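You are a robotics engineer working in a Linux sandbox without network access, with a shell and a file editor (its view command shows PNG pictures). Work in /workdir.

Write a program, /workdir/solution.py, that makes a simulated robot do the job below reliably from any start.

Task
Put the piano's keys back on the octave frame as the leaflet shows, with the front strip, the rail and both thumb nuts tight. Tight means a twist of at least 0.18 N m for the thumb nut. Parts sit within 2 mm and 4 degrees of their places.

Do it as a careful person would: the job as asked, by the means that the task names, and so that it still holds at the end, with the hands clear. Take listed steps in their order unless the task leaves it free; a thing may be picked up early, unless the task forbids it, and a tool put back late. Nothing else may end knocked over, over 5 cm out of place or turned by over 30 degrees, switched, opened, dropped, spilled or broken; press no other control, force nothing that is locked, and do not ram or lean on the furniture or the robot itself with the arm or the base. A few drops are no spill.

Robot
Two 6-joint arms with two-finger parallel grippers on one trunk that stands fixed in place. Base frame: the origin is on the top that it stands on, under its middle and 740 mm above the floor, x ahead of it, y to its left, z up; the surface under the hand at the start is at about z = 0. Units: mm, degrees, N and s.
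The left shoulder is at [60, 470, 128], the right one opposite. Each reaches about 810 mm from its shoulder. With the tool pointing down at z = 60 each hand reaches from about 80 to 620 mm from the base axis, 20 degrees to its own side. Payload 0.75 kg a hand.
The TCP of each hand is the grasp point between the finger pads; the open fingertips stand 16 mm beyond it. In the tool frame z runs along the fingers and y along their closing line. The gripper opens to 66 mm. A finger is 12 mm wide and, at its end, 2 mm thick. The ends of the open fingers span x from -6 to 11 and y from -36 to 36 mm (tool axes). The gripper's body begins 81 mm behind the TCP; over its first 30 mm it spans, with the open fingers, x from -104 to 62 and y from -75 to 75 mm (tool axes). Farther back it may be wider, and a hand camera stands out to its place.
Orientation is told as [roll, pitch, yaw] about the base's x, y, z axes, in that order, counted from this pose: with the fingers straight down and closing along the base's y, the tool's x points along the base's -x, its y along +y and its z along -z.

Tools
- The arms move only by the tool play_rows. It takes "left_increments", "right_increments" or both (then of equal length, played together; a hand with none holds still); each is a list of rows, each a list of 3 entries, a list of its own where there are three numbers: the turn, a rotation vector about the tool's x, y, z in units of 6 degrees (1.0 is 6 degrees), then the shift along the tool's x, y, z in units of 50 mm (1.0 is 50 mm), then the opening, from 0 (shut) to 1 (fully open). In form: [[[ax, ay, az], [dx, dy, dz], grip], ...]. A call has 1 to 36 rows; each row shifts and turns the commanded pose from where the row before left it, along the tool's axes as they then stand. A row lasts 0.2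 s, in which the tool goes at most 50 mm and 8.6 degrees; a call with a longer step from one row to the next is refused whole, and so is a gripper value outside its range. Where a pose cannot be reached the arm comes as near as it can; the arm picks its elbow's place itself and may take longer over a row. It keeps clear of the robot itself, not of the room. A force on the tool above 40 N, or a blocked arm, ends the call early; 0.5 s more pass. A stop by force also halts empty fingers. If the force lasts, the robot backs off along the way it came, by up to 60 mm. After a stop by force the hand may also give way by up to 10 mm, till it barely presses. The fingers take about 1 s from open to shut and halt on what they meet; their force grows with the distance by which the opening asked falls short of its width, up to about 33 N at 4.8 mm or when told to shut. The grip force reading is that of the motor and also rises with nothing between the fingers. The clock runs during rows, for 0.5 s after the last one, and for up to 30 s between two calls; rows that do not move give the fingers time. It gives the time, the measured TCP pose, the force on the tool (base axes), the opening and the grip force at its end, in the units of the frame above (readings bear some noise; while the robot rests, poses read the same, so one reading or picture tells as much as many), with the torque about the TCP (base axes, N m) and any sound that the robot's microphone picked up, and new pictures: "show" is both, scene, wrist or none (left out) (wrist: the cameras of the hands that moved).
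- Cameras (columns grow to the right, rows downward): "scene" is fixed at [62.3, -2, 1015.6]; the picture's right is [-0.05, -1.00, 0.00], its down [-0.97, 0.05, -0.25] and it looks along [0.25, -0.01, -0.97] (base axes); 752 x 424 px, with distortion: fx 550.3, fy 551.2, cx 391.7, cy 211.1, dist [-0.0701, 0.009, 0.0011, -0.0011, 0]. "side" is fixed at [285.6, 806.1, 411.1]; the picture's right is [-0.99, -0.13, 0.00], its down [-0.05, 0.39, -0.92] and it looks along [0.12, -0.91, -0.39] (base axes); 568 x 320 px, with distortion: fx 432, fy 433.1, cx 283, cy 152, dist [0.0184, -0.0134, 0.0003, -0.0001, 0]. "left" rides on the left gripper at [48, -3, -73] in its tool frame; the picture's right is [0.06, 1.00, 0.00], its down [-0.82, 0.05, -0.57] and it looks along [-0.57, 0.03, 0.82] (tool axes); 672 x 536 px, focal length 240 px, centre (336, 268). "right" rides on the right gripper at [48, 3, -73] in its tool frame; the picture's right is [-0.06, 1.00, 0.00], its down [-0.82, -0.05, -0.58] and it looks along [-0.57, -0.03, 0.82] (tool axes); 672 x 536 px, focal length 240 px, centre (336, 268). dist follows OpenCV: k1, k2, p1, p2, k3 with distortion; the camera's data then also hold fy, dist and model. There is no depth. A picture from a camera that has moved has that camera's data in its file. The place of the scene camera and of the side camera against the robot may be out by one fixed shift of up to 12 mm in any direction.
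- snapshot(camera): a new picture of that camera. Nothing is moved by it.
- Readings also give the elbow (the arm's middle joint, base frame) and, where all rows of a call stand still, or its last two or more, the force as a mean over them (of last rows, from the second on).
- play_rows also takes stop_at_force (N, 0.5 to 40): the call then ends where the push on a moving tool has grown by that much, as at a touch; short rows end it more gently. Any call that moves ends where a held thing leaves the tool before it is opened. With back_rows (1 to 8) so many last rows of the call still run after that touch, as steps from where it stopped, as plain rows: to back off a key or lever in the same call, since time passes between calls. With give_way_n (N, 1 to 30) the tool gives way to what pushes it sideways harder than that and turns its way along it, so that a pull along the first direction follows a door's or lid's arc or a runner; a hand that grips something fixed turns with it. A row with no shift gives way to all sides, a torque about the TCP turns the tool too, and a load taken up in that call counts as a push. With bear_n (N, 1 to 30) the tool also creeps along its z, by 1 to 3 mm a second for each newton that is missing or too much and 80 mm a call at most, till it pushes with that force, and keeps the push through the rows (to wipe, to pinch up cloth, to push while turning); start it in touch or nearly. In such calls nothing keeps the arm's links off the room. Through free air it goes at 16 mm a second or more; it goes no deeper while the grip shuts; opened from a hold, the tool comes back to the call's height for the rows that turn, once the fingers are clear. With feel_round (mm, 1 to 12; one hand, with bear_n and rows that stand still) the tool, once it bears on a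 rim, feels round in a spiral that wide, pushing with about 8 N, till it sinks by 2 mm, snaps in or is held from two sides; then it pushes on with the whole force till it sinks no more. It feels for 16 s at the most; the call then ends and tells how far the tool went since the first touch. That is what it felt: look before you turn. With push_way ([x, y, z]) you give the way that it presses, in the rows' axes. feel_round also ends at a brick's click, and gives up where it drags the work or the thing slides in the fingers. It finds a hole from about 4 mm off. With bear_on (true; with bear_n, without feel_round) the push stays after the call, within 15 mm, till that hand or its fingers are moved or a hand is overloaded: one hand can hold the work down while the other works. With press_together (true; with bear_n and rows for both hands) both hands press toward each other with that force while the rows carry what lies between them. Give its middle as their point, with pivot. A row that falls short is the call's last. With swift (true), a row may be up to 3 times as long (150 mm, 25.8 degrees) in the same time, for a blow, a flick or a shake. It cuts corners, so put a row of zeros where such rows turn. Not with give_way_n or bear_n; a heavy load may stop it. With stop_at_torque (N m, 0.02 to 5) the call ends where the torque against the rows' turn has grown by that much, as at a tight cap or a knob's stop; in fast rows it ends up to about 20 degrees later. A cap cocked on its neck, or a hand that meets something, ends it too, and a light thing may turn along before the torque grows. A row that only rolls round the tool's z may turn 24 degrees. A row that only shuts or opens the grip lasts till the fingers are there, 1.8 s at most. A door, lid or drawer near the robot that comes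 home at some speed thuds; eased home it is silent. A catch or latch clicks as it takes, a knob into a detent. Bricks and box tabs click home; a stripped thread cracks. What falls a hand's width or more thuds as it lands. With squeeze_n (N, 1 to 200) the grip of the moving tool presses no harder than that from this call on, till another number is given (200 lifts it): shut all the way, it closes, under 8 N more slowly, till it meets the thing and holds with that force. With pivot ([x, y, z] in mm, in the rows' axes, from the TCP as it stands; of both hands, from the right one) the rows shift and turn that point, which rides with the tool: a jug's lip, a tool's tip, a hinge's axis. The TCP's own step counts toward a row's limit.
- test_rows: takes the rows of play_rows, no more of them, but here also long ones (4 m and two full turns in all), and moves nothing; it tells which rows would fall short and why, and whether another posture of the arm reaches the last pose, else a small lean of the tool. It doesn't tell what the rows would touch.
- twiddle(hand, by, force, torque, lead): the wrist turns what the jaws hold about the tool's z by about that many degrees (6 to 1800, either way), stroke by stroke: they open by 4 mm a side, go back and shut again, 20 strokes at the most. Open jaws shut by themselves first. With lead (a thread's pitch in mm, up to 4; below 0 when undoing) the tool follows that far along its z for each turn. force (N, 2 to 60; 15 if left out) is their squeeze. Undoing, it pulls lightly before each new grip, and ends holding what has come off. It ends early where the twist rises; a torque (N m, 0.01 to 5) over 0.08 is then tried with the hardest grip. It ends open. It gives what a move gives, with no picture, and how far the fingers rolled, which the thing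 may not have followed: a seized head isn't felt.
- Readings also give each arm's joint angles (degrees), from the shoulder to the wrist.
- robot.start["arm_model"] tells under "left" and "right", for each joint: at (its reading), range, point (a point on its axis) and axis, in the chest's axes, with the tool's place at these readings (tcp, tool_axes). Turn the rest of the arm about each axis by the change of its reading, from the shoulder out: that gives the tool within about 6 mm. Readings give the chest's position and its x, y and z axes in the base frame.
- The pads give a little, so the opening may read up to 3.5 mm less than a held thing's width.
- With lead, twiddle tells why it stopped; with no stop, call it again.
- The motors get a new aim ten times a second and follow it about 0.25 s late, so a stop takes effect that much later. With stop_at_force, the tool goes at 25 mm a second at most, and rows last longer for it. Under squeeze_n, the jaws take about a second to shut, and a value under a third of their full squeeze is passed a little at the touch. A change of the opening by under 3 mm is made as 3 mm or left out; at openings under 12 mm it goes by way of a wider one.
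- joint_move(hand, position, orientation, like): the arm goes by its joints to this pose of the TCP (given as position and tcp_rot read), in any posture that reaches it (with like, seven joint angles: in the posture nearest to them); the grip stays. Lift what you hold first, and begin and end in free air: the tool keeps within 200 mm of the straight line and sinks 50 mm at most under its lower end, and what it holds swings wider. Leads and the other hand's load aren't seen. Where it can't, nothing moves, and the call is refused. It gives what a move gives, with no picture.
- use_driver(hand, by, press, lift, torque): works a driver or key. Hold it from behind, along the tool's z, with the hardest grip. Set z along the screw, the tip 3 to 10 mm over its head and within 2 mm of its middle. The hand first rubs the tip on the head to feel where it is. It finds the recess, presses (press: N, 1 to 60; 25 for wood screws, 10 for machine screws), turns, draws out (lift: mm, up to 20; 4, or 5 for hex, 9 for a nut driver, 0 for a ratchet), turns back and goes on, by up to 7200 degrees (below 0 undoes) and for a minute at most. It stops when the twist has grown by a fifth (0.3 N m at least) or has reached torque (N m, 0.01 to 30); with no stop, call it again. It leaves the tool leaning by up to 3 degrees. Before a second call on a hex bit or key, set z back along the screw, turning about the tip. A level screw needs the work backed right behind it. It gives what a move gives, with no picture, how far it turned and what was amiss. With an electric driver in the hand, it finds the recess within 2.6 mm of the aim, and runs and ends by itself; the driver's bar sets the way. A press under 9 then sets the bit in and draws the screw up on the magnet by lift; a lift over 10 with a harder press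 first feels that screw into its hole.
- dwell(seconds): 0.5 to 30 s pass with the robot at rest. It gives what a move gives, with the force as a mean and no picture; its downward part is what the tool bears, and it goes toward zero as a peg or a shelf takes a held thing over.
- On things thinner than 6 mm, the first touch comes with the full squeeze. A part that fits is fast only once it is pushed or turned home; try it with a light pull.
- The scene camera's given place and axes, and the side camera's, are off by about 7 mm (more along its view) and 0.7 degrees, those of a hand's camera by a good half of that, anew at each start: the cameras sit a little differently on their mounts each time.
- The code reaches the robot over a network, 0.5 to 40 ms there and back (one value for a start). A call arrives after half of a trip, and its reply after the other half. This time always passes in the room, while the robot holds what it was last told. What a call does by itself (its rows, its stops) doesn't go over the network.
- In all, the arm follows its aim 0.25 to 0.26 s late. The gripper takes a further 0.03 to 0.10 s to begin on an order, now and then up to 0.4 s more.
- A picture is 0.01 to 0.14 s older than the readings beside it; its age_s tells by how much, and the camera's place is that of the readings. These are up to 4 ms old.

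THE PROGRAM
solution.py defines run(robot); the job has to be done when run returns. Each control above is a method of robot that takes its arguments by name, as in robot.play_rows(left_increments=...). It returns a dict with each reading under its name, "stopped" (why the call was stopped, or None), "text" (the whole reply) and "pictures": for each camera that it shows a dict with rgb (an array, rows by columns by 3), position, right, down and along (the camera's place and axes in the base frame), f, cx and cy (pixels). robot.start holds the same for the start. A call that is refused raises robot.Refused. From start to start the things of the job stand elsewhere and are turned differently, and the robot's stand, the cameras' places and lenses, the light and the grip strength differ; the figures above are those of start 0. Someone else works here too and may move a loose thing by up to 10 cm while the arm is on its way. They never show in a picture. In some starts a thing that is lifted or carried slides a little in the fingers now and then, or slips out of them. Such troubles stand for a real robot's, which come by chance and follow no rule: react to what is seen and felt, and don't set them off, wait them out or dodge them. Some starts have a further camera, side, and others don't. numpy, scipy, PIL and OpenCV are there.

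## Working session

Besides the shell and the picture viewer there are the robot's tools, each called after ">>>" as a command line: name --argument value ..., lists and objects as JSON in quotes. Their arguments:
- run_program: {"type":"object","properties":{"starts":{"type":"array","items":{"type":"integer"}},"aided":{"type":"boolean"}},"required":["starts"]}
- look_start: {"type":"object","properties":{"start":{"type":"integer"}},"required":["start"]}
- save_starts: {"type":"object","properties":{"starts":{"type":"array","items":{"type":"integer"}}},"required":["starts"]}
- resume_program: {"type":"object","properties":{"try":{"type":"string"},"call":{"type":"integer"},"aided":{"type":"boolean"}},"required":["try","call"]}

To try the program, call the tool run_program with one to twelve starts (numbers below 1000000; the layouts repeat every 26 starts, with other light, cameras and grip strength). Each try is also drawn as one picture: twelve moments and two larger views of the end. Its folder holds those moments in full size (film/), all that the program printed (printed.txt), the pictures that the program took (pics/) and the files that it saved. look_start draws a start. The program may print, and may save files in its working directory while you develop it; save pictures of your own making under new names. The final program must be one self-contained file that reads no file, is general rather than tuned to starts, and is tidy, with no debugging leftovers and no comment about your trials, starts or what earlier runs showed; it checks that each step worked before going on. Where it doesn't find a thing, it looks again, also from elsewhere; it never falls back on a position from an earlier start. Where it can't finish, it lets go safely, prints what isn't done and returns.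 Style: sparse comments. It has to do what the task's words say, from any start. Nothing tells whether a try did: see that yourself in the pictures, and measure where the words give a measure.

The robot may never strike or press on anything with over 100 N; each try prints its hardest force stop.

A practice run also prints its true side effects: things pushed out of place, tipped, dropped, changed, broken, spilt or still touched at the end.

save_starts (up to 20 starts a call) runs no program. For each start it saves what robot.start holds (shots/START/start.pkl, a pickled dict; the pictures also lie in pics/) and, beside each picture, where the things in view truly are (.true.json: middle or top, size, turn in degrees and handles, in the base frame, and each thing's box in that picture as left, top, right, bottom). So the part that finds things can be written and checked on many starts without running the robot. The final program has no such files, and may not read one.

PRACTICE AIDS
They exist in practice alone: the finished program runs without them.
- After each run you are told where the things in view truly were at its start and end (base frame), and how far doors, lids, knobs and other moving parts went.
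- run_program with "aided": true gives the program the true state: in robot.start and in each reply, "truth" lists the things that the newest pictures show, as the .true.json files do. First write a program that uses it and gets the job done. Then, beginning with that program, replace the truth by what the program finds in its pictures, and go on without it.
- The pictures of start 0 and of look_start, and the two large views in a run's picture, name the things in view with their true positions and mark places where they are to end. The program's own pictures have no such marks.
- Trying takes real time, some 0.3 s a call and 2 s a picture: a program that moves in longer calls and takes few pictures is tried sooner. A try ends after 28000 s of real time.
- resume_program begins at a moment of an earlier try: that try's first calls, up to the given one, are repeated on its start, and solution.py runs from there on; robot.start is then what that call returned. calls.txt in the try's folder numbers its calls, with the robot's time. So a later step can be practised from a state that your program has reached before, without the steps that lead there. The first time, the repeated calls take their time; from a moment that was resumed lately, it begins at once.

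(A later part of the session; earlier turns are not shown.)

```bash
cd /workdir; cat src/e_search.py src/f_plan.py
```

```text
# ---------------------------------------------------------------- finding things

CELL = 2.5
STOCK = {**dict.fromkeys(WHITES, 1), 'black': 5, 'nut': 2, 'rail': 1, 'strip': 1}


def level_grid(centre, half, z):
    y, x = np.mgrid[-half:half + 1, -half:half + 1] * CELL
    return np.dstack([x + centre[0], y + centre[1], z + 0 * x])


def resting(shape, roll=0.0):
    """The pose in which a shape lies on z = 0, its middle over the origin."""
    T = turn(x=roll) @ pose(-shape.centre)
    return shift(z=-min(apply(T, shape.points)[:, 2].min(), apply(T, [0, 0, 0])[2])) @ T


def proposals(view, solids, ground, headings, count, radius=340):
    """Poses, best first, at which the two main paints of these (shape, pose) show from above."""
    half = int(max(norm(apply(T, shape.points)[:, :2], axis=1).max() for shape, T in solids) / CELL) + 5
    eye = np.array([0, 0, 1e5])
    rays = (level_grid((0, 0), half, 0).reshape(-1, 3) - eye) / 1e5
    depths, paints = np.array([shape.cast(T, eye, rays) for shape, T in solids]).transpose(1, 0, 2)
    heights = (1e5 - depths.min(0)).reshape(2 * half + 1, -1)
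    paints = np.where(heights > 0, paints[depths.argmin(0), np.arange(len(rays))].reshape(heights.shape), -1)
    centre, layers = view.T[:2, 3] + view.T[:2, 2] * radius / 4, []
    areas = np.bincount(paints[paints >= 0].astype(int))
    for paint in [p for p in np.argsort(-areas)[:2] if areas[p] > 0.12 * areas.max()]:
        inside = (paints == paint).astype(np.float32)
        ring = cv2.dilate(inside, np.ones((9, 9))) - cv2.dilate(inside, np.ones((3, 3)))
        z = ground + np.median(heights[inside > 0])
        likeness = view.likeness(level_grid(centre, int(radius / CELL), z), list(PAINTS)[paint])
        layers.append((likeness, inside / inside.sum() - 0.8 * ring / ring.sum()))
    scores = []
    for angle in headings:
        M = cv2.getRotationMatrix2D((half, half), -angle, 1)
        maps = [cv2.filter2D(likeness, -1, cv2.warpAffine(kernel, M, kernel.shape),
                             borderType=cv2.BORDER_CONSTANT) for likeness, kernel in layers]
        scores.append(np.prod(np.maximum(maps, 0), 0) ** (1 / len(maps)))
    best, which = np.max(scores, 0), np.argmax(scores, 0)
    grid = level_grid(centre, int(radius / CELL), ground)
    for _ in range(count):
        at = np.unravel_index(best.argmax(), best.shape)
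        if best[at] < 0.38:
            return
        T = pose(grid[at]) @ turn(z=headings[which[at]])
        yield T.copy()
        best[(abs(apply(inv(T), grid)[..., :2]) < [half * CELL / 2, 11]).all(2)] = 0


def note_misfits(view, T):
    """How unlike each white key the one at this pose looks: by its dot, and by where its head sits."""
    across = np.linspace(-20, 20, 41)
    x, y = np.meshgrid(np.linspace(-157, -139, 7), across)
    head = view.likeness(apply(T, np.dstack([x, y, 19.8 + 0 * x])), 'white').mean(1)
    middle = across[np.convolve(head, np.hanning(31), 'same').argmax()]
    x, y = np.mgrid[-5:5:7j, -5:5:7j]
    white = np.median(view.colours(apply(T, np.dstack([x - 148, y + middle, 19.8 + 0 * x])))[0], (0, 1))
    r, a = np.mgrid[2:7:6j, 0:6.1:20j]
    dot, shown = view.colours(apply(T, np.dstack([DOT_X + r * np.cos(a), middle + r * np.sin(a), 19.8 + 0 * r])))
    if not shown.all():
        return np.zeros(len(WHITES))
    tints = np.vstack([dot.mean((0, 1)) - white, COLOURS[[PAINT[n] for n in WHITES]] - COLOURS[PAINT['white']]])
    tints = np.c_[tints - tints.mean(1, keepdims=True), 0.3 * tints.mean(1)]
    tints /= norm(tints, axis=1, keepdims=True) + 1e-6
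    misfits = (norm(tints[1:] - tints[0], axis=1) / 0.15) ** 2 + ((middle - np.array([*HEAD_Y.values()])) / 2) ** 2
    return np.minimum(misfits - misfits.min(), 20) * (200 / norm(view.T[:3, 3] - apply(T, [DOT_X, 0, 0]))) ** 3


def name_keys(scene, view):
    """Shares out the free notes among the loose white keys."""
    keys = [p for p in scene.parts if p.kind in WHITES and p.carrier is None]
    free = [i for i, note in enumerate(WHITES) if all(p.kind != note for p in scene.parts if p.carrier)]
    for key in keys:
        others = [thing for thing in scene.things_for(view) if thing is not key]
        key.misfits = 0.8 * key.misfits + note_misfits(view.without(others), key.pose)
    if keys:
        for i, k in zip(*linear_sum_assignment([key.misfits[free] for key in keys])):
            keys[i].kind = WHITES[free[k]]


def find_frame(scene, view):
    frame = scene.frame
    seated = [p for p in scene.parts if p.carrier is frame]
    solids = [(frame.shape, np.eye(4))] + [(p.shape, p.place) for p in seated]
    for T in proposals(view, solids, 0, np.arange(-60, 61, 3), 3):
        moved = np.r_[T[:2, 3] - frame.pose[:2, 3], heading(T) - heading(frame.pose)]
        match = scene.fit(view, {frame: (5, 5, 0.01, 0.01, 0.01, 2)}, [frame] + seated, moved, rough=False)
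        if match.get(frame, 0) > GOOD_MATCH:
            return True
    return False


def find_mat(scene, view):
    """Widens the mat's rectangle to the green that this picture shows."""
    grid = level_grid(view.T[:2, 3], 160, MAT_TOP)
    green = cv2.blur(view.likeness(grid, 'mat'), (3, 3)) > 0.5
    green = cv2.morphologyEx(green.astype(np.uint8), cv2.MORPH_OPEN, np.ones((5, 5)))
    scene.green = np.vstack([scene.green, grid[green > 0]])
    if len(scene.green) > 500:
        centre, size, angle = cv2.minAreaRect(scene.green[:, :2].astype(np.float32))
        quarter = round(angle / 90)
        scene.mat = shift(*centre) @ turn(z=angle - 90 * quarter), np.roll(size, quarter) / 2


def find_parts(scene, view, radius=340):
    """Adds the missing parts that this picture shows."""
    for model in ('D', 'black', 'nut', 'rail', 'strip'):
        shape = SHAPES[model]
        rest = resting(shape)
        headings = np.arange(0, {'nut': 1, 'rail': 180, 'strip': 180}.get(model, 360), 4)
        if not scene.missing(model):
            continue
        for T in proposals(view.without(scene.things_for(view)), [(shape, rest)], MAT_TOP, headings, 9, radius):
            if not scene.on_mat(T[None, :3, 3] + [80, 0, 0], 110)[0]:
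                continue
            if not scene.on_mat(T[None, :3, 3], 5)[0]:
                eye = view.T[:3, 3]
                T[:3, 3] += (T[:3, 3] - eye) * MAT_TOP / (eye[2] - MAT_TOP - shape.high[2])
                T[2, 3] = 0
            part = confirmed(scene, view, Part(model, T @ rest))
            if part:
                scene.parts.append(part)
            if not scene.missing(model):
                break
    name_keys(scene, view)


def confirmed(scene, view, part):
    """The fitted part, if most of it is in sight and its edges and colours are there."""
    things, shape = scene.things_for(view), part.shape
    along = np.linspace(-0.53, 0.53, 24)[:, None] * (shape.high - shape.low) * [1, 0, 0]
    spine = shape.centre * [1, 1, 1.8] + along
    if not view.without(things).shows(view.project(apply(part.pose, spine))[0]).mean() > 0.7:
        return None
    for _ in range(2 if part.kind in WHITES else 1):
        if part.kind in WHITES:
            misfits = note_misfits(view, part.pose)
            if not misfits.any():
                return None
            part.kind = WHITES[misfits.argmin()]
        share = scene.fit(view, {part: LYING}, things + [part], rough=False, learn=False).get(part, 0)
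    uv = view.project(apply(part.pose, spine))[0]
    depth, paint, owner = scene.cast(view, uv, things + [part])
    points, own = (view.T[:3, 3] + view.rays(uv) * depth[:, None])[None], owner == len(things)
    colours = [view.likeness(points[:, own & (paint == p)], list(PAINTS)[p]).mean()
               for p in set(paint[own]) - {PAINT['hole']} if (paint[own] == p).sum() > 4]
    if share > GOOD_MATCH and view.shows(uv[[0, -1]]).any() and colours and min(colours) > 0.45:
        return part


# ---------------------------------------------------------------- grips and plans

CARRY = 100.0       # how high a carried part's underside, or an empty hand's tips, travel
FINGER_BODY = np.array([(x, y, FINGER_TIP - h) for h in (0, 3, 6, 9, 13, 18, 26, 36)
                        for x in np.linspace(-0.4 * h, 10 + 0.17 * h, 4)
                        for y in np.linspace(0, 2 + 0.45 * h, 3)])

# Where a part is held: its width there, the place along it, and how deep the fingertips reach.
HOLDS = {**{note: (13, -95, 12) for note in WHITES}, 'F': (13, -95, 7), 'black': (10, -80, 9),
         'strip': (11.6, -55, 7), 'rail': (28, -55, 9), 'nut': (28, -5, 13)}


def seats():
    """Name, kind and seat of each part, in the leaflet's order."""
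    keys = [(f'key {note}', 'black' if '#' in note else note, shift(BACK_PINS_X, PIN_Y[note], FELT_TOP))
            for note in sorted(NOTES, key=len)]
    return keys + [('front strip', 'strip', shift(SLOT_X, 0, PLATE_TOP) @ turn(z=90)),
                   ('rail', 'rail', shift(STUD_X, 0, POST_TOP - 2) @ turn(z=90)),
                   ('left thumb nut', 'nut', shift(STUD_X, STUD_Y, POST_TOP + 12)),
                   ('right thumb nut', 'nut', shift(STUD_X, -STUD_Y, POST_TOP + 12))]


def alike(kind, T):
    """The poses at which a part looks as it does at T."""
    turns = {'strip': (0, 180), 'rail': (0, 180), 'nut': (0, 45, -45, 90, -90, 135, -135, 180)}
    return [T @ turn(z=angle) for angle in turns.get(kind, [0])]


def grips(kind, final):
    """Tool poses in the part's axes, best first. For its seat a key is held with the camera over its front."""
    _, middle, depth = HOLDS[kind]
    if kind in ('strip', 'rail'):
        choices = itertools.product([0, 10, -10] + [25, 40, 55] * (not final), [0], range(-20, 11, 10))
    elif kind == 'nut':
        choices = [(0, 0, 0)]
    else:
        choices = itertools.product([0, -12, 12] + [-24, 24, 40] * (not final), [0] + [180] * (not final), [0])
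    return [shift(middle + along, 0, SHAPES[kind].high[2] - depth) @ turn(z=flip) @ turn(y=lean) @ DOWN @ pose(-TIP)
            for along, flip, lean in sorted(choices, key=lambda c: (c[0] / 30) ** 2 + (c[2] / 15) ** 2 + c[2] / 99)]


def finger_room(scene, tool, gap, part):
    """How far the fingers stay from everything but this part."""
    points = apply(tool, np.vstack([(FINGER_BODY + [0, gap / 2, 0]) * [1, s, 1] for s in (-1, 1)]))
    solids = [(p.shape, p.pose) for p in (scene.frame, *scene.parts) if p is not part]
    return min(shape.distance(apply(inv(T), points)) for shape, T in solids + [(PINS, scene.frame.pose)])


def opening_for(scene, tool, part):
    """The opening that keeps the fingers clearest of the part and of its neighbours, and that clearance."""
    width = HOLDS[part.kind][0]
    room, gap = max((min(finger_room(scene, tool, width + 2 * spare, part), spare), width + 2 * spare)
                    for spare in (2, 3, 4, 6, 8))
    return gap, room


def within_reach(arm, places, grip, margins):
    """The places at which the arm can work and from which it can lift, those with the least stretch first."""
    for place in sorted(places, key=lambda T: round(norm((T @ grip)[:2, 3] - arm.pivots[0, :2]) / 20)):
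        if all(arm.reach(shift(z=z) @ place @ grip, margins) is not None for z in (max(CARRY - place[2, 3], 40), 0)):
            yield place


def carries(scene, part, source, goals, final, margins):
    """Arm, grip, source and goal with which one hand takes the part from the source to one of the goals."""
    arms = sorted(scene.arms, key=lambda arm: -arm.sign * (goals[0] @ shift(*part.shape.centre))[1, 3])
    for least in (4, 1):
        for grip, arm in itertools.product(grips(part.kind, final), arms):
            goal = next(within_reach(arm, goals, grip, margins), None)
            starts = within_reach(arm, alike(part.kind, source), grip, min(margins, 2))
            for start in starts if goal is not None else []:
                if opening_for(scene, start @ grip, part)[1] >= least:
                    return arm, grip, start, goal
    return None


def table_spots(scene, part):
    """Places on the table along the mat's front edge, where both arms reach."""
    mat, half = scene.mat
    across = apply(inv(mat), [mat[0, 3] - half[0], 0, 0])[1]
    spots = []
    for aside in (0, -30, 30):
        for angle in [0] if part.kind == 'nut' else [90, -90]:
            middle = apply(mat, [-half[0] - (36 if part.kind == 'nut' else 28), across + aside, 0])
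            spots.append(shift(*middle[:2]) @ turn(z=heading(mat) + angle) @ shift(-HOLDS[part.kind][1]))
    return spots


def plan(scene, part, seat):
    """Arm, grip and where the part goes next: its seat, or a spot from which the other arm takes it."""
    goals = alike(part.kind, scene.frame.pose @ seat)
    for margins in (3, 2, 1.4):
        found = carries(scene, part, part.pose, goals, True, margins)
        final = found is not None
        for spot in table_spots(scene, part):
            if not found and carries(scene, part, spot, goals, True, margins):
                found = carries(scene, part, part.pose, [spot], False, margins)
        if found:
            arm, grip, part.place, goal = found
            return arm, grip, goal, final
    raise Trouble('no arm can take it to its place')
```

```bash
cd /workdir; cat src/g_job.py; cat solution.py; cat dev/wrap.py; cat build.sh
```

```text
# ---------------------------------------------------------------- the job

# Where the left hand looks from: x, y, z and pitch. The right hand's places mirror these.
LOOKOUTS = (280, 130, 300, 0), (215, 270, 250, 0), (300, 60, 230, 0), (350, 260, 290, -12), (220, 400, 230, 0)
FINGER_LOOKOUTS = (70, 230, 150, 25), (40, 200, 120, 30), (60, 150, 110, 25)
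PARKED = 220, 330, 200, 0
MOVED = 8, 8, 0.1, 0.05, 0.05, 4


# The strip and the rail go in with the end under the camera first.
TILTS = {'strip': 1.9, 'rail': 1.3}


def gates(kind):
    """Where a part meets something on its way down: x on the part, the height over its seat,
    the best x and y, and the leeway in x and y."""
    back_pin, front_pin, keys = BACK_PIN_TOP - FELT_TOP, FRONT_PIN_TOP - FELT_TOP, SHAPES['C'].high[2]
    slot, stud = BLOCK_TOP - PLATE_TOP, STUD_TOP - POST_TOP
    return np.array({
        'black': [(0, back_pin, 0, 0, 0.9, 0.8), (-130, keys, 0, 0, 9, 0.6), (-110, front_pin, 0, 0, 9, 0.8)],
        'white': [(0, back_pin, 0, 0, 0.9, 0.8), (-180, keys, 0, -1.2, 9, 1.7), (-165, front_pin, 0, -0.2, 9, 0.8)],
        'strip': [(-103, slot, 3, 0, 2, 0.8), (103, slot, -0.8, 0, 1.1, 0.9)],
        'rail': [(-STUD_Y, stud, 0, 0, 0.7, 0.7), (STUD_Y, stud, 0, 0, 9, 0.7)],
        'nut': [(0, stud - 12, 0, 0, 0.7, 0.7)]}['white' if kind in WHITES else kind], float)


class Job:
    def __init__(self, robot):
        self.robot = robot
        self.arms = [Arm(robot, side) for side in ('left', 'right')]
        self.scene = Scene(self.arms)
        self.frame = self.scene.frame
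        self.busy = None

    # ---- moving

    def load(self, arm):
        return next((p for p in self.scene.parts if p.carrier is arm), None)

    def travel(self, arm, goal, **how):
        """Up, across and down. Near the trunk the hand does not turn."""
        if self.busy not in (None, arm):
            other, self.busy = self.busy, None
            self.go(other, PARKED)
        self.busy = arm
        load = self.load(arm)
        points = apply(load.place, load.shape.points) if load else TIP[None]
        ends = []
        for T in (arm.pose, goal):
            T = shift(z=max(CARRY - apply(T, points)[:, 2].min(), 0)) @ T
            ends.append([T] + [shift(x=200 - T[0, 3]) @ T] * bool(norm(T[:2, 3]) < 190))
        way = [arm.drawn_in(T) for T in ends[0] + ends[1][::-1]] + [goal]
        arm.move(*[T for T, before in zip(way, [arm.pose] + way) if T is goal or norm(T - before) > 0.1], **how)

    def go(self, arm, lookout, **how):
        x, y, z, pitch = lookout
        self.travel(arm, shift(x, arm.sign * y, z) @ turn(y=pitch) @ DOWN, **how)

    # ---- looking

    def view(self, arm):
        return View(arm, self.robot.snapshot(camera=arm.side)['pictures'][arm.side])

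    def calibrate(self, arm):
        for lookout in FINGER_LOOKOUTS:
            self.go(arm, lookout, gap=FULL_GAP)
            if calibrate_mount(self.view(arm)):
                return

    def survey(self, arm, lookout):
        self.go(arm, lookout, gap=FULL_GAP)
        view = self.view(arm)
        match = self.scene.mat and self.scene.fit(view)
        if match and match.get(self.frame, 1) > GOOD_MATCH or find_frame(self.scene, view):
            find_mat(self.scene, view)
            find_parts(self.scene, view)

    def prepare(self):
        self.busy = self.arms[1]
        for arm in self.arms:
            self.calibrate(arm)
            for lookout in LOOKOUTS[:2]:
                self.survey(arm, lookout)

    def locate(self, kind, seat):
        """The loose part of this kind that lies nearest to the seat."""
        goal = apply(self.frame.pose @ seat, SHAPES[kind].centre)
        for lookout, arm in itertools.product(LOOKOUTS[2:] + LOOKOUTS[:2], self.arms):
            loose = [p for p in self.scene.parts if p.kind == kind and p.carrier is None]
            if loose:
                return min(loose, key=lambda p: norm(p.centre - goal))
            self.survey(arm, lookout)
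        raise Lost('it is nowhere to be seen')

    def sight(self, arm, part, spreads):
        """Measures a loose part from close by."""
        view = self.view(arm)
        built = [self.frame] + [p for p in self.scene.parts if p.carrier is self.frame]
        if all(self.scene.fit(v, {part: spreads}).get(part, 0) < GOOD_MATCH for v in (view, view.without(built))):
            self.scene.parts.remove(part)
            find_parts(self.scene, view, 170)
            raise Trouble('it is not where it was')
        kind = part.kind
        name_keys(self.scene, view)
        if part.kind != kind:
            raise Trouble('it is another key')

    def watch(self, arm, part, spreads=HELD):
        """Measures the held part. Returns whether the frame was made out as well."""
        view = self.view(arm)
        match = self.scene.fit(view, {part: spreads}, rough=spreads is not HELD)
        if match.get(part, 0) < 0.7 or match.get(self.frame, 0) < GOOD_MATCH:
            match = self.scene.fit(view, {part: SLID})
        if match.get(part, 0) < GOOD_MATCH:
            raise Trouble('the held part is not as expected')
        return match.get(self.frame, 0) > GOOD_MATCH

    def sight_seat(self, arm, part, spreads=HELD):
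        if not self.watch(arm, part, spreads):
            raise Trouble('the frame is not where it was')

    # ---- handling

    def pick(self, arm, part, grip):
        width, _, depth = HOLDS[part.kind]
        self.travel(arm, shift(z=55) @ part.pose @ grip, gap=width + 16)
        self.sight(arm, part, MOVED)
        for _ in range(3):
            gap, room = opening_for(self.scene, part.pose @ grip, part)
            arm.move(*(shift(z=depth + z) @ part.pose @ grip for z in (30, 14)), gap=gap)
            self.sight(arm, part, LYING)
            arm.move(shift(z=depth + 14) @ part.pose @ grip, part.pose @ grip, step=12)
            self.sight(arm, part, LYING)
            off = apply(inv(part.pose @ grip) @ arm.pose, TIP) - TIP
            if (abs(off) < [2.5 if part.kind == 'nut' else 5, 3, 2]).all():
                break
        else:
            raise Trouble('the fingers do not get round it')
        arm.set_fingers(0)
        if not width - 4 < arm.gap < width + 2:
            raise Trouble('the fingers missed it')
        if part.pose[2, 3] < MAT_TOP + 3:
            part.home = part.pose
        part.attach(arm)
        # The pads square the part up.
        across = part.place[:3, 1] * np.sign(part.place[1, 1])
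        part.place = nudged(part.place, np.r_[0, 0, 0, np.degrees(np.cross(across, [0, 1, 0]))], TIP)
        part.place[1, 3] = 0

    def let_go(self, arm, part, carrier, place):
        arm.set_fingers(HOLDS[part.kind][0] + 7)
        part.carrier, part.place = carrier, place
        arm.move(shift(z=45) @ arm.pose, step=10)

    def put_down(self, arm, part, spot, careful=True):
        self.travel(arm, shift(z=30) @ spot @ inv(part.place))
        for spreads, height in (JUST_TAKEN, 8), (HELD, -0.5):
            if careful:
                self.watch(arm, part, spreads)
            arm.move(shift(z=height) @ spot @ inv(part.place), step=6, touching=height < 0)
        self.let_go(arm, part, None, shift(*(part.pose - spot)[:2, 3]) @ spot)

    def lower(self, arm, part, seat, bias):
        """Steers the part down through its gates. Returns whether it got through."""
        table = gates(part.kind)
        marks, levels, aims, leeway = table[:, :1] * [1, 0, 0], table[:, 1], table[:, 2:4] + bias, table[:, 4:]
        stance = pose(marks[0]) @ shift(*aims[0]) @ turn(y=-TILTS.get(part.kind, 0)) @ pose(-marks[0])

        def tool_at(height):
            return shift(z=height) @ self.frame.pose @ seat @ stance @ inv(part.place)

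        def misses():
            off = apply(inv(self.frame.pose @ seat) @ part.pose, marks) - marks
            return off[:, 2], off[:, :2] - aims

        self.travel(arm, tool_at(levels[0] + 24))
        self.sight_seat(arm, part, JUST_TAKEN)
        for _ in range(3):
            arm.move(tool_at(levels[0] + 24), tool_at(levels[0] + 9), step=12)
            self.sight_seat(arm, part)
            if abs(misses()[1][0]).max() < 2.2:
                break
        gap = HOLDS[part.kind][0] + 7
        floor = next(h for h in range(99) if finger_room(self.scene, tool_at(h), gap, part) > 0.4)
        if part.kind == 'nut':
            floor = 7
        strain, held = arm.strain, part.place
        for _ in range(25):
            heights, off = misses()
            clearance = heights - levels
            ahead = clearance > -2.5
            astray = ahead & (abs(off) > leeway).any(1)
            self.note(part, heights, off[[0, -1]].ravel(), arm.strain - strain, floor)
            if not ahead.any() or (heights[0] < floor + 0.7 and not astray.any()):
                arm.steer(part.centre, (0, 0), 0, max(heights[0] - floor, 0))
                return True
            if norm((arm.strain - strain) / [5, 5, 12]) > 1 or abs(angles(part.place @ inv(held))[1]) > 2.5:
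                return False
            drop = min(4 + max(clearance[ahead].min() - 2, 0), heights[0] - floor,
                       (clearance - 2)[astray & (clearance > -1)].min(initial=99))
            drop = drop * (drop > 0.7)
            along = off[np.where(ahead, clearance, 99).argmin(), 0] * (0.7 if ahead[0] or part.kind == 'strip' else 0.2)
            across = off[:, 1] * np.where(ahead, 0.7, 0.2)
            span = marks[-1, 0] - marks[0, 0]
            yaw = np.degrees((across[0] - across[-1]) / span) if span else 0
            aside = -(self.frame.pose @ seat)[:3, :2] @ [along, across[0]]
            arm.steer(apply(part.pose, marks[0]), aside, yaw, drop)
            self.sight_seat(arm, part)
        return False

    def note(self, *a):
        pass

    def insert(self, arm, part, seat):
        for bias in (0, 0), (0, 0), (1.2, 0), (-1.2, 0), (0, 0.9), (0, -0.9):
            if self.lower(arm, part, seat, bias):
                return
        raise Trouble('it does not go down')

    def tighten(self, arm, part):
        for _ in range(4):
            reply = self.robot.twiddle(hand=arm.side, by=1800, force=15, torque=0.3, lead=1.0)
            arm.read(reply)
            if reply['stopped']:
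                break
        arm.command = arm.q.copy()

    def check(self, arm, part, seat):
        """A part that is not in its seat counts as loose again."""
        ends = gates(part.kind)[:, :1] * [1, 0, 0]
        for spreads in JUST_SEATED, ASKEW, ASKEW:
            part.place = seat
            match = self.scene.fit(self.view(arm), {part: spreads}).get(part, 0)
            off = apply(inv(seat) @ part.place, ends) - ends
            self.note(part, 'check', round(match, 2), off)
            if match > GOOD_MATCH and (off < [2.5, 3, 5]).all() and (off > [-2.5, -3, -8]).all():
                part.place = seat
                return
            if spreads is ASKEW and match > GOOD_MATCH:
                part.attach(None)
                break
            arm.move(arm.drawn_in(shift(z=25) @ arm.pose))
        else:
            self.scene.parts.remove(part)
        raise Trouble('it is not in its seat')

    def advance(self, kind, seat):
        """Takes a part of this kind one step nearer to the seat. Returns whether it is there."""
        part = self.locate(kind, seat)
        arm, grip, goal, final = plan(self.scene, part, seat)
        self.pick(arm, part, grip)
        if not final:
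            self.put_down(arm, part, goal)
            return False
        seat = min(alike(kind, seat), key=lambda T: norm(self.frame.pose @ T - goal))
        self.insert(arm, part, seat)
        if kind == 'nut':
            self.tighten(arm, part, seat)
        self.let_go(arm, part, self.frame, seat)
        self.check(arm, part, seat)
        return True

    def free_hand(self):
        """Lays down what the busy hand holds. Returns whether it held or had lost anything."""
        arm = self.busy
        part = self.load(arm)
        if part and arm.gap < HOLDS[part.kind][0] - 4:
            self.scene.parts.remove(part)
        elif part:
            spots = (T for spot in [part.home, *table_spots(self.scene, part)]
                     for T in within_reach(arm, alike(part.kind, spot), inv(part.place), 1))
            self.put_down(arm, part, next(spots, part.home), careful=False)
        if arm.opening == 0:
            arm.set_fingers(arm.gap + 8)
        return part is not None

    def install(self, kind, seat):
        reason = 'too many tries'
        for _ in range(10):
            try:
                if self.free_hand():
                    self.survey(self.busy, LOOKOUTS[0])
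                if self.advance(kind, seat):
                    return
            except Lost:
                raise
            except Trouble as trouble:
                reason = trouble
        raise Trouble(reason)


def run(robot):
    job, to_do = Job(robot), seats()
    try:
        job.prepare()
        while to_do:
            job.install(*to_do[0][1:])
            to_do.pop(0)
    except Trouble as trouble:
        print(f'Stopped at the {to_do[0][0]}: {trouble}. Not in place:', ', '.join(name for name, *_ in to_do))
    try:
        job.free_hand()
        job.go(job.busy, PARKED)
    except Trouble as trouble:
        print(f'The hands are not clear: {trouble}.')
import sys,os;sys.path.insert(0,'/workdir/dev')
from wrap import *
def tighten(job,arm,part,seat):
    def tell(tag):
        m=job.scene.fit(job.view(arm),{part:(.5,.5,2,.3,.3,.1)})
        log('N',tag,'nut',part.place[:3,3],'tool',(inv(job.frame.pose)@arm.pose)[:3,3],angles(arm.pose@DOWN),Log.last)
    def rolls(*A): return [(float(round(arm.roll(a),3)),float(round(arm.sign*(arm.q[5]-arm.command[5]),2))) for a in A]
    arm.set_fingers(37);part.carrier,part.place=job.frame,shift(z=6.5)@seat
    arm.roll(arm.sign*arm.command[5]-160);base=[]
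    for k in range(5): base+=rolls(60);tell('yaw')
    log('N base',base);base=np.mean(base,0)[0];sq=6;seated=0
    for k in range(17):
        back=arm.roll(arm.sign*arm.command[5]-(160 if not seated else 60));tell('open')
        off=apply(job.frame.pose@seat,[0,0,25])-arm.pose[:3,3]
        if norm(off[:2])>1.2 or off[2]<-2: arm.steer(arm.pose[:3,3],off*.8,0,max(-off[2],0))
        arm.set_fingers(0,squeeze_n=sq);g=arm.gap;ts=rolls(160,160) if not seated else rolls(4,8,16,32)
        log('N stroke',k,'sq',sq,'back',round(back,3),'gap',g,arm.gap,ts,(inv(job.frame.pose)@arm.pose)[:3,3],Log.force)
        top=max(abs(t[0]-base) for t in ts)
        arm.set_fingers(37)
        if top>.36: break
        if abs(ts[-1][0]-base)>.06 or k>9: sq+=4;seated=1
    tell('end');arm.roll(arm.sign*arm.command[5]-50);arm.set_fingers(37,squeeze_n=200)
Job.tighten=tighten
def body(robot):
    job=Job(robot);job.prepare()
    for name,kind,seat in seats()[13:]: job.install(kind,seat)
    job.go(job.busy,PARKED)
def run(robot): main(robot,body)
"""dev wrapper: logs everything to log.txt, dumps the scene before/after each fit, prints little"""
import sys,pickle,time,traceback,builtins,re;sys.path.insert(0,'/workdir')
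import piano
from piano import *
np.set_printoptions(precision=1,suppress=True,linewidth=220,floatmode='fixed')
class Log:
    f=None;calls=0;t=0;fits=None;brief=''
def log(*a):
    print(f'[{Log.calls}]',*a,file=Log.f,flush=True)
class Proxy:
    def __init__(s,r): s._r=r;s.start=r.start;s.Refused=r.Refused
    def __getattr__(s,n):
        def f(**k):
            Log.calls+=1;o=getattr(s._r,n)(**k);Log.t=o.get('t',Log.t)
            if n=='play_rows':
                side='left' if 'left_increments' in k else 'right'
                extra=[l for l in o['text'].split('\n') if not re.match(r't:|left_|right_|chest|(left|right) joints allow|$',l)]
                if o['stopped'] or extra: log('  !!',o['stopped'],extra)
                Log.force=np.array(o[side+'_force'])
            elif n!='snapshot': log(n,k,o['stopped'],[l for l in o['text'].split('\n') if not re.match(r'left_|right_|chest',l)],o.get(k.get('hand','')+'_position'),o.get(k.get('hand','')+'_force'))
            return o
        return f
def state(sc,extra=()):
    ps=list(sc.parts)+[p for p in extra if p not in sc.parts and p is not sc.frame]
    car=lambda p: None if p.carrier is None else 'frame' if p.carrier is sc.frame else p.carrier.side
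    return dict(frame=sc.frame.place.copy(),mat=sc.mat,green=sc.green[::50].copy(),doubt=sc.doubt.copy(),n=len(sc.parts),parts=[(p.kind,p.place.copy(),car(p)) for p in ps],
        arms=[{k:copy.copy(v) for k,v in vars(a).items() if k!='robot'} for a in sc.arms]),ps
def install_hooks():
    fit0=Scene.fit
    def fit(sc,view,free=None,things=None,frame_shift=(0,0,0),**k):
        k['frame_shift']=frame_shift
        s,ps=state(sc,things or ());t=time.time();m=fit0(sc,view,free,things,**k)
        if k.get('learn',True):
            idx=lambda p: -1 if p is sc.frame else ps.index(p)
            pickle.dump(dict(call=Log.calls,side=view.arm.side,before=s,after=state(sc,things or ())[0],free={idx(p):v for p,v in (free or {}).items()},things=things and [idx(p) for p in things],k=k,match={idx(p):v for p,v in m.items()}),Log.fits);Log.fits.flush()
            main=[p for p in ps if p.carrier is view.arm or p in (free or {})]
            Log.last=f"fr {m.get(sc.frame,0):.2f} "+' '.join(f'{p.kind} {m.get(p,0):.2f}'+(f' hand {apply(inv(p.place),TIP)} {angles(p.place@DOWN)}' if p.carrier is view.arm else '') for p in main)
            if not any(p.carrier is view.arm for p in main) or free: log(' fit',view.arm.side[0],Log.last,view.arm.pose[:3,3],'off',view.arm.offset,'F',sc.frame.pose[:2,3],round(heading(sc.frame.pose),1),f'{time.time()-t:.1f}s')
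        return m
    Scene.fit=fit
    play0=Arm.play
    def play(a,aims,*x,**k):
        q0,c0=a.q.copy(),a.command.copy()
        try: return play0(a,aims,*x,**k)
        finally: pickle.dump((Log.calls,a.side,q0,c0,np.array(aims),a.q.copy(),a.lag.copy(),a.offset.copy(),a.gap,Log.force),Log.moves);Log.moves.flush()
    Arm.play=play
    def note(job,part,*a): log('  ',part.kind,*[str(np.round(x,2) if isinstance(x,float) else x).replace('\n','') for x in a],'|',Log.last,'fz',Log.force[2])
    Job.note=note
    def trace(name,tag):
        f0=getattr(Job,name)
        def f(job,*a,**k):
            log(name,*[getattr(x,'side',None) or getattr(x,'kind',None) or (x if isinstance(x,(str,tuple)) else '') for x in a],f't={Log.t:.0f}');Log.brief+=tag
            try: return f0(job,*a,**k)
            except Trouble as e:
                if not getattr(e,'seen',0): e.seen=1;log('TROUBLE in',name,e);Log.brief+=f'<{Log.calls}:{e}>'
                raise
        setattr(Job,name,f)
    for n,t in dict(survey='s',pick='p',put_down='d',lower='L',tighten='T',check='c',press='P',install=' ').items():
        if hasattr(Job,n): trace(n,t)
    i0=Job.install
    def install(job,*a,**k):
        pickle.dump((Log.calls,state(job.scene)[0],job.busy and job.busy.side),open(f'state_{Log.calls}.pkl','wb'))
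        Log.brief+='|'+str(a[0]);return i0(job,*a,**k)
    Job.install=install
def restore(sc,s):
    for a,d in zip(sc.arms,s['arms']): vars(a).update(copy.deepcopy(d))
    sc.frame.place,sc.mat,sc.doubt=s['frame'].copy(),s['mat'],s['doubt'].copy();ps=[];sc.green=s.get('green',sc.green)
    for k,T,c in s['parts']:
        p=Part(k,T.copy());p.carrier={None:None,'frame':sc.frame,'left':sc.arms[0],'right':sc.arms[1]}[c];ps.append(p)
    sc.parts=ps[:s['n']];return ps
def resumed(robot,run,call):
    d='/workdir/runs/'+run;now=robot.start;robot.start=pickle.load(open(d+'/start.pkl','rb'));pickle.dump(robot.start,open('start.pkl','wb'))
    job=Job(robot);Log.calls,s,busy=pickle.load(open(f'{d}/state_{call}.pkl','rb'));restore(job.scene,s)
    job.busy=next((a for a in job.arms if a.side==busy),None);return job
def main(robot,body=None):
    Log.f=open('log.txt','w');Log.fits=open('fits.pkl','wb');Log.moves=open('moves.pkl','wb');install_hooks();t=time.time()
    pickle.dump({k:v for k,v in robot.start.items()},open('start.pkl','wb'))
    piano.print=lambda *a: log('PRINT',*a)
    try: (body or piano.run)(Proxy(robot))
    except Exception: log(traceback.format_exc());print(traceback.format_exc()[-150:])
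    print(Log.brief,f'calls {Log.calls} t {Log.t:.0f} real {time.time()-t:.0f}')
#!/bin/sh
cat /workdir/src/[a-z]_*.py > /workdir/piano.py
```

```bash
cd /workdir; cat dev/lg.sh; ls runs | tail -12; ls runs/022_start55; dev/lg.sh 022_55 200 345 200 | grep -E "N |TROUBLE|!!" | cut -c1-260 | head -70
```

```text
#!/bin/sh
# lg.sh run_start from to [width]
grep -v "joints allow" /workdir/runs/$(echo $1 | sed 's/_/_start/')/log.txt | awk -F'[][]' -v a=$2 -v b=$3 '/^\[/ && $2>=a && $2<=b' | sed 's/ off \[[^]]*\]//; s/  */ /g; s/\[ /[/g' | cut -c1-${4:-170}
019_start3
020_start0
020_start10
020_start3
021_start26
021_start27
021_start29
021_start39
022_start52
022_start55
022_start62
022_start65
calls.txt
film
film.png
fits.pkl
log.txt
moves.pkl
pics
printed.txt
solution.py
start.pkl
state_14.pkl
state_244.pkl
state_76.pkl
[200] N open nut [66.7 104.2 72.4] tool [65.9 104.0 90.5] [0.2 -0.5 12.7] fr 0.66 nut 0.83
[205] N stroke 12 sq 18 back -0.12 gap 26.6 25.9 [(0.112, 0.58), (0.111, 0.42), (0.079, 0.1), (0.061, 0.2)] [66.3 105.9 90.0] [-3.8 5.3 -0.1]
[208] N open nut [66.7 104.1 72.2] tool [66.1 104.3 90.4] [0.3 -0.5 12.8] fr 0.65 nut 0.85
[213] N stroke 13 sq 22 back -0.079 gap 27.2 27.2 [(0.121, 0.32), (0.131, 0.45), (0.029, 0.11), (0.088, 0.16)] [66.4 105.4 90.3] [0.7 -0.5 0.6]
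[216] N open nut [66.6 104.1 72.1] tool [67.3 103.9 90.4] [0.0 -0.8 13.0] fr 0.62 nut 0.82
[221] N stroke 14 sq 26 back -0.081 gap 25.9 25.6 [(0.09, 0.44), (0.171, 0.17), (0.092, 0.34), (0.101, 0.29)] [66.8 104.8 90.4] [-1.7 2.8 1.1]
[224] N open nut [66.6 104.1 72.0] tool [66.2 103.9 90.6] [0.2 -0.5 13.0] fr 0.65 nut 0.81
[229] N stroke 15 sq 30 back -0.049 gap 25.9 25.3 [(0.141, 0.3), (0.062, 0.34), (0.119, 0.16), (0.031, 0.02)] [66.5 105.8 90.3] [-3.4 5.6 1.2]
[232] N open nut [66.7 104.1 71.9] tool [66.3 104.1 90.8] [0.2 -0.4 13.0] fr 0.66 nut 0.84
[237] N stroke 16 sq 34 back -0.089 gap 26.6 25.9 [(0.111, 0.17), (0.118, 0.47), (0.119, -0.02), (0.058, 0.11)] [66.3 106.2 90.4] [-1.2 1.3 1.1]
[239] N end nut [66.5 103.7 71.3] tool [65.8 103.8 90.3] [0.8 -0.5 -46.6] fr 0.68 nut 0.85
[281] N yaw nut [66.1 -103.7 76.3] tool [64.2 -104.6 93.1] [0.6 1.2 154.6] fr 0.95 nut 0.82
[283] N yaw nut [66.4 -103.5 76.0] tool [66.2 -102.7 92.7] [-0.2 0.4 94.4] fr 0.74 nut 0.86
[285] N yaw nut [66.8 -104.0 76.7] tool [66.5 -104.0 93.3] [-0.4 0.3 34.5] fr 0.93 nut 0.91
[287] N yaw nut [66.5 -104.3 76.4] tool [66.7 -104.8 92.8] [-0.4 -0.2 -25.4] fr 0.78 nut 0.94
[289] N yaw nut [66.2 -104.5 76.2] tool [66.0 -105.6 92.4] [-0.5 -0.5 -85.5] fr 0.81 nut 0.91
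[289] N base [(0.089, 0.36), (0.09, 0.21), (0.07, 0.42), (0.1, 0.32), (0.06, 0.29)]
[291] N open nut [65.9 -104.0 76.2] tool [64.5 -104.9 92.1] [-0.8 -0.7 -146.2] fr 0.93 nut 0.82
[295] N stroke 0 sq 6 back -0.069 gap 26.2 25.6 [(0.07, 0.38), (0.09, 0.15)] [67.5 -105.2 90.9] [0.8 0.2 3.3]
[298] N open nut [65.9 -104.0 75.3] tool [64.6 -104.5 91.0] [-0.7 -0.7 -146.2] fr 0.92 nut 0.80
[302] N stroke 1 sq 6 back -0.08 gap 25.9 25.6 [(0.111, 0.42), (0.139, 0.2)] [67.7 -103.9 89.8] [-3.7 -4.1 -2.0]
[305] N open nut [65.9 -104.0 74.3] tool [65.3 -103.7 90.3] [-0.2 -0.6 -145.9] fr 0.91 nut 0.85
[308] N stroke 2 sq 6 back -0.071 gap 25.9 25.6 [(0.111, 0.55), (0.11, 0.5)] [67.4 -104.2 89.7] [-2.1 -2.5 0.4]
[311] N open nut [66.0 -104.0 73.6] tool [66.1 -103.6 90.0] [0.1 -0.6 -145.9] fr 0.91 nut 0.83
[314] N stroke 3 sq 6 back -0.06 gap 25.9 25.6 [(0.061, 0.31), (0.099, 0.32)] [67.7 -103.5 89.6] [-2.6 -2.8 0.2]
[317] N open nut [65.9 -103.9 72.6] tool [65.9 -103.4 89.9] [0.0 -0.6 -146.0] fr 0.92 nut 0.79
[320] N stroke 4 sq 6 back -0.09 gap 25.6 25.6 [(0.1, 0.48), (0.14, 0.13)] [68.0 -103.2 89.3] [2.1 3.5 0.9]
[323] N open nut [66.0 -104.0 71.6] tool [65.5 -103.3 89.5] [-0.0 -0.6 -146.3] fr 0.91 nut 0.77
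[326] N stroke 5 sq 6 back -0.07 gap 25.6 25.6 [(0.1, -0.13), (0.089, -0.06)] [68.0 -103.1 89.1] [0.2 1.0 0.9]
[329] N open nut [66.0 -104.0 70.8] tool [65.3 -104.0 89.7] [-0.2 -0.8 -146.3] fr 0.91 nut 0.80
[332] N stroke 6 sq 6 back -0.081 gap 25.9 26.9 [(0.111, -0.14), (0.14, 0.11)] [67.9 -102.2 89.3] [-1.0 -0.9 0.9]
[335] N open nut [65.9 -104.0 70.2] tool [66.1 -102.3 89.2] [0.2 -0.5 -146.3] fr 0.92 nut 0.74
[338] TROUBLE in tighten the right arm stopped: stopped in row 10 (right hand): the held thing left the tool; the commanded pose is now the measured one
```

View /workdir/start0/pics/000_scene.png

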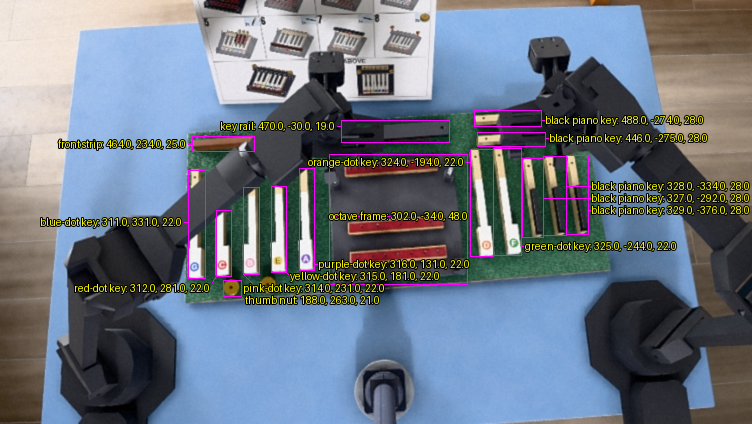

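```bash
cd /workdir; dev/lg.sh 022_55 330 380 220; tail -20 runs/022_start55/calls.txt | cut -c1-200; cat runs/022_start55/printed.txt | cut -c1-600; ls runs/022_start55/pics | tail -12; cat dev/multi.py
```

```text
[332] N stroke 6 sq 6 back -0.081 gap 25.9 26.9 [(0.111, -0.14), (0.14, 0.11)] [67.9 -102.2 89.3] [-1.0 -0.9 0.9]
[335] fit r fr 0.92 nut 0.74 [373.5 -76.5 89.2] F [307.6 25.9] -0.1 0.6s
[335] N open nut [65.9 -104.0 70.2] tool [66.1 -102.3 89.2] [0.2 -0.5 -146.3] fr 0.92 nut 0.74
[338] TROUBLE in tighten the right arm stopped: stopped in row 10 (right hand): the held thing left the tool; the commanded pose is now the measured one
[339] survey left (300, 60, 230, 0) t=507
[342] fit l fr 0.24 [299.6 57.6 223.0] F [307.6 26.0] -0.1 0.7s
[342] fit l fr 0.94 [299.5 57.5 223.3] F [310.5 31.0] 2.7 0.2s
[342] survey right (300, 60, 230, 0) t=514
[345] fit r fr 0.93 [295.0 -60.6 234.4] F [310.6 31.1] 2.7 0.8s
[345] survey left (350, 260, 290, -12) t=523
[348] fit l fr 0.91 [355.2 258.5 284.6] F [310.6 31.3] 2.7 0.5s
[348] survey right (350, 260, 290, -12) t=530
[351] fit r fr 0.85 [351.9 -259.3 295.6] F [310.7 31.3] 2.7 0.4s
[351] survey left (220, 400, 230, 0) t=536
[354] fit l fr 0.88 [216.2 401.0 232.2] F [310.6 31.4] 2.8 0.4s
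[354] survey right (220, 400, 230, 0) t=541
[357] fit r fr 0.96 [217.4 -401.6 228.8] F [310.8 31.6] 2.8 0.3s
[357] survey left (280, 130, 300, 0) t=546
[360] fit l fr 0.96 [275.0 131.7 306.0] F [310.8 31.5] 2.8 0.7s
[360] survey right (280, 130, 300, 0) t=552
[363] fit r fr 0.93 [277.9 -128.4 298.0] F [310.9 31.5] 2.8 0.7s
[363] survey left (215, 270, 250, 0) t=559
[366] fit l fr 0.84 [214.7 272.8 251.3] F [310.9 31.7] 2.8 0.5s
[366] survey right (215, 270, 250, 0) t=566
[369] fit r fr 0.88 [215.4 -271.4 252.8] F [311.1 31.9] 2.8 0.4s
[369] TROUBLE in install it is nowhere to be seen
[369] Traceback (most recent call last):
350 536.0 s play_rows
351 536.0 s snapshot
352 539.3 s play_rows
353 541.4 s play_rows
354 541.4 s snapshot
355 544.1 s play_rows
356 546.2 s play_rows
357 546.2 s snapshot
358 548.8 s play_rows
359 551.9 s play_rows
360 551.9 s snapshot
361 556.1 s play_rows
362 559.2 s play_rows
363 559.2 s snapshot
364 563.4 s play_rows
365 565.5 s play_rows
366 565.5 s snapshot
367 568.3 s play_rows
368 570.4 s play_rows
369 570.4 s snapshot
f.locate(kind, seat)
  File "/workdir/piano.py", line 1113, in locate
    raise Lost('it is nowhere to be seen')
piano.Lost: it is nowhere to be seen

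ssss|rail sp<19:it is not where it was>pLc|nut pLTc|nut pdpLT<338:the right arm stopped: stopped in row 10 (right hand): the held thing left the tool; the commanded pose is now the measured one>ssssssssss<369:it is nowhere to be seen> calls 369 t 570 real 1329
398_left.json
398_left.png
401_right.json
401_right.png
404_left.json
404_left.png
408_right.json
408_right.png
411_left.json
411_left.png
414_right.json
414_right.png
from util import *
# multi.py scale cols run:call[r] ...
S,cols=float(sys.argv[1]),int(sys.argv[2]);ims=[];C={}
for a in sys.argv[3:]:
    if ':' in a: r,a=a.split(':')
    if r not in C: C[r]={x['call']:x for x in records(r)}
    raw=a.endswith('r');c=int(a.rstrip('r'))
    if c in C[r] and not raw: sc,v,ps=rebuild(r,C[r][c],'after');im=draw(sc,v,S)
    else: im=cv2.resize(cv2.imread(picfile(r,c)),None,fx=S,fy=S,interpolation=cv2.INTER_CUBIC)
    im=im[:int(400*S)].copy();cv2.putText(im,f'{r}:{c}',(5,im.shape[0]-8),0,.6,(0,255,255),2);ims.append(im)
sheet(ims,cols)
```

```bash
cd /workdir; cat dev/util.py; sed -n '330,345p' runs/022_start55/calls.txt; python dev/multi.py 1 2 022_55:329r 335r 342r 345r
```

```text
import sys,pickle,glob,types,json,time;sys.path.insert(0,'/workdir')
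import piano
from piano import *
np.set_printoptions(precision=2,suppress=True,linewidth=200)
DOT=dict(zip(['red','orange','yellow','green','blue','purple','pink'],'CDEFGAB'))
def truth_parts(things):
    out=[]
    for t in things:
        n=t['name'];T=pose([*t['centre'][:2],12])@turn(z=t['yaw']+90)
        if n=='octave frame': T[2,3]=0;k='frame'
        elif 'dot' in n: k=DOT[n.split('-')[0]];T=T@shift(85.5,-HEAD_Y[k])
        else: k={'black piano key':'black','key rail':'rail','front strip':'strip','thumb nut':'nut'}[n]
        if k=='black': T=T@shift(59.2)
        if k in('rail','strip'): T=T@turn(z=90)
        out.append(Part(k,T))
    return out
def draw(scene,v,S=1.5,things=None):
    im=(np.exp(v.log)-25)[...,::-1].clip(0,255);im[~v.clear]=im[~v.clear]*.8+[0,0,40];im=cv2.resize(im.astype('u1'),None,fx=S,fy=S,interpolation=cv2.INTER_CUBIC)
    pts,sl,own,(uv,n,pa,pb)=scene.edges(v,things or scene.things_for(v))
    if len(uv):
        d,w=v.find_edges(uv,n,pa,pb,2)
        for p,ok in zip(uv,(abs(d)<1)&(w>.1)): cv2.circle(im,tuple(np.round((p+.5)*S*8-4).astype(int)),7,(255,255,0) if ok else (255,0,255),-1,cv2.LINE_AA,3)
    return im
def sheet(ims,cols,f='/workdir/tmp/a.jpg'):
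    ims=list(ims)
    while len(ims)%cols: ims.append(ims[0]*0)
    cv2.imwrite(f,np.vstack([np.hstack(ims[i:i+cols]) for i in range(0,len(ims),cols)]),[1,88])
sys.path.insert(0,'/workdir/dev')
import wrap,os
def run_dir(r): return sorted(glob.glob(f'/workdir/runs/{r}*'))[0] if '_' not in r else f"/workdir/runs/{r.split('_')[0]}_start{r.split('_')[1]}"
def records(r):
    out=[]
    with open(run_dir(r)+'/fits.pkl','rb') as f:
        while 1:
            try: out.append(pickle.load(f))
            except Exception: return out
def picfile(r,call):
    d=run_dir(r);snaps=[int(l.split()[0]) for l in open(d+'/calls.txt') if 'snapshot' in l]
    fs=sorted((f for f in glob.glob(d+'/pics/*.png') if '/000_' not in f),key=lambda f:int(f.split('/')[-1].split('_')[0]))
    return fs[len(fs)-len(snaps)+snaps.index(call)] if call in snaps else None
def picture(r,call,side):
    b=picfile(r,call)[:-4];p=json.load(open(b+'.json'));p['rgb']=cv2.imread(b+'.png')[...,::-1];return p
_st={}
def rebuild(r,rec,when='before'):
    if r not in _st: _st[r]=pickle.load(open(run_dir(r)+'/start.pkl','rb'))
    arms=[Arm(types.SimpleNamespace(start=_st[r]),s) for s in('left','right')];sc=Scene(arms);ps=wrap.restore(sc,rec[when])
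    a=arms[rec['side']=='right'];v=View(a,picture(r,rec['call'],a.side));return sc,v,ps
def refit(sc,v,ps,rec,**k):
    g=lambda i: sc.frame if i<0 else ps[i]
    return sc.fit(v,{g(i):s for i,s in rec['free'].items()},rec['things'] and [g(i) for i in rec['things']],**{**rec['k'],**k})
np.set_printoptions(precision=2,suppress=True,linewidth=200)
def moves(r):
    out=[]
    with open(run_dir(r)+'/moves.pkl','rb') as f:
        while 1:
            try: out.append(pickle.load(f))
            except Exception: return out
def arms_of(r):
    st=pickle.load(open(run_dir(r)+'/start.pkl','rb'));return {s:Arm(types.SimpleNamespace(start=st),s) for s in('left','right')}
330 488.6 s play_rows
331 491.5 s play_rows
332 494.4 s play_rows
333 495.6 s play_rows
334 500.1 s play_rows
335 500.1 s snapshot
336 501.4 s play_rows
337 503.1 s play_rows
338 505.6 s play_rows
339 506.8 s play_rows
340 510.7 s play_rows
341 514.2 s play_rows
342 514.2 s snapshot
343 519.3 s play_rows
344 522.8 s play_rows
345 522.8 s snapshot
```

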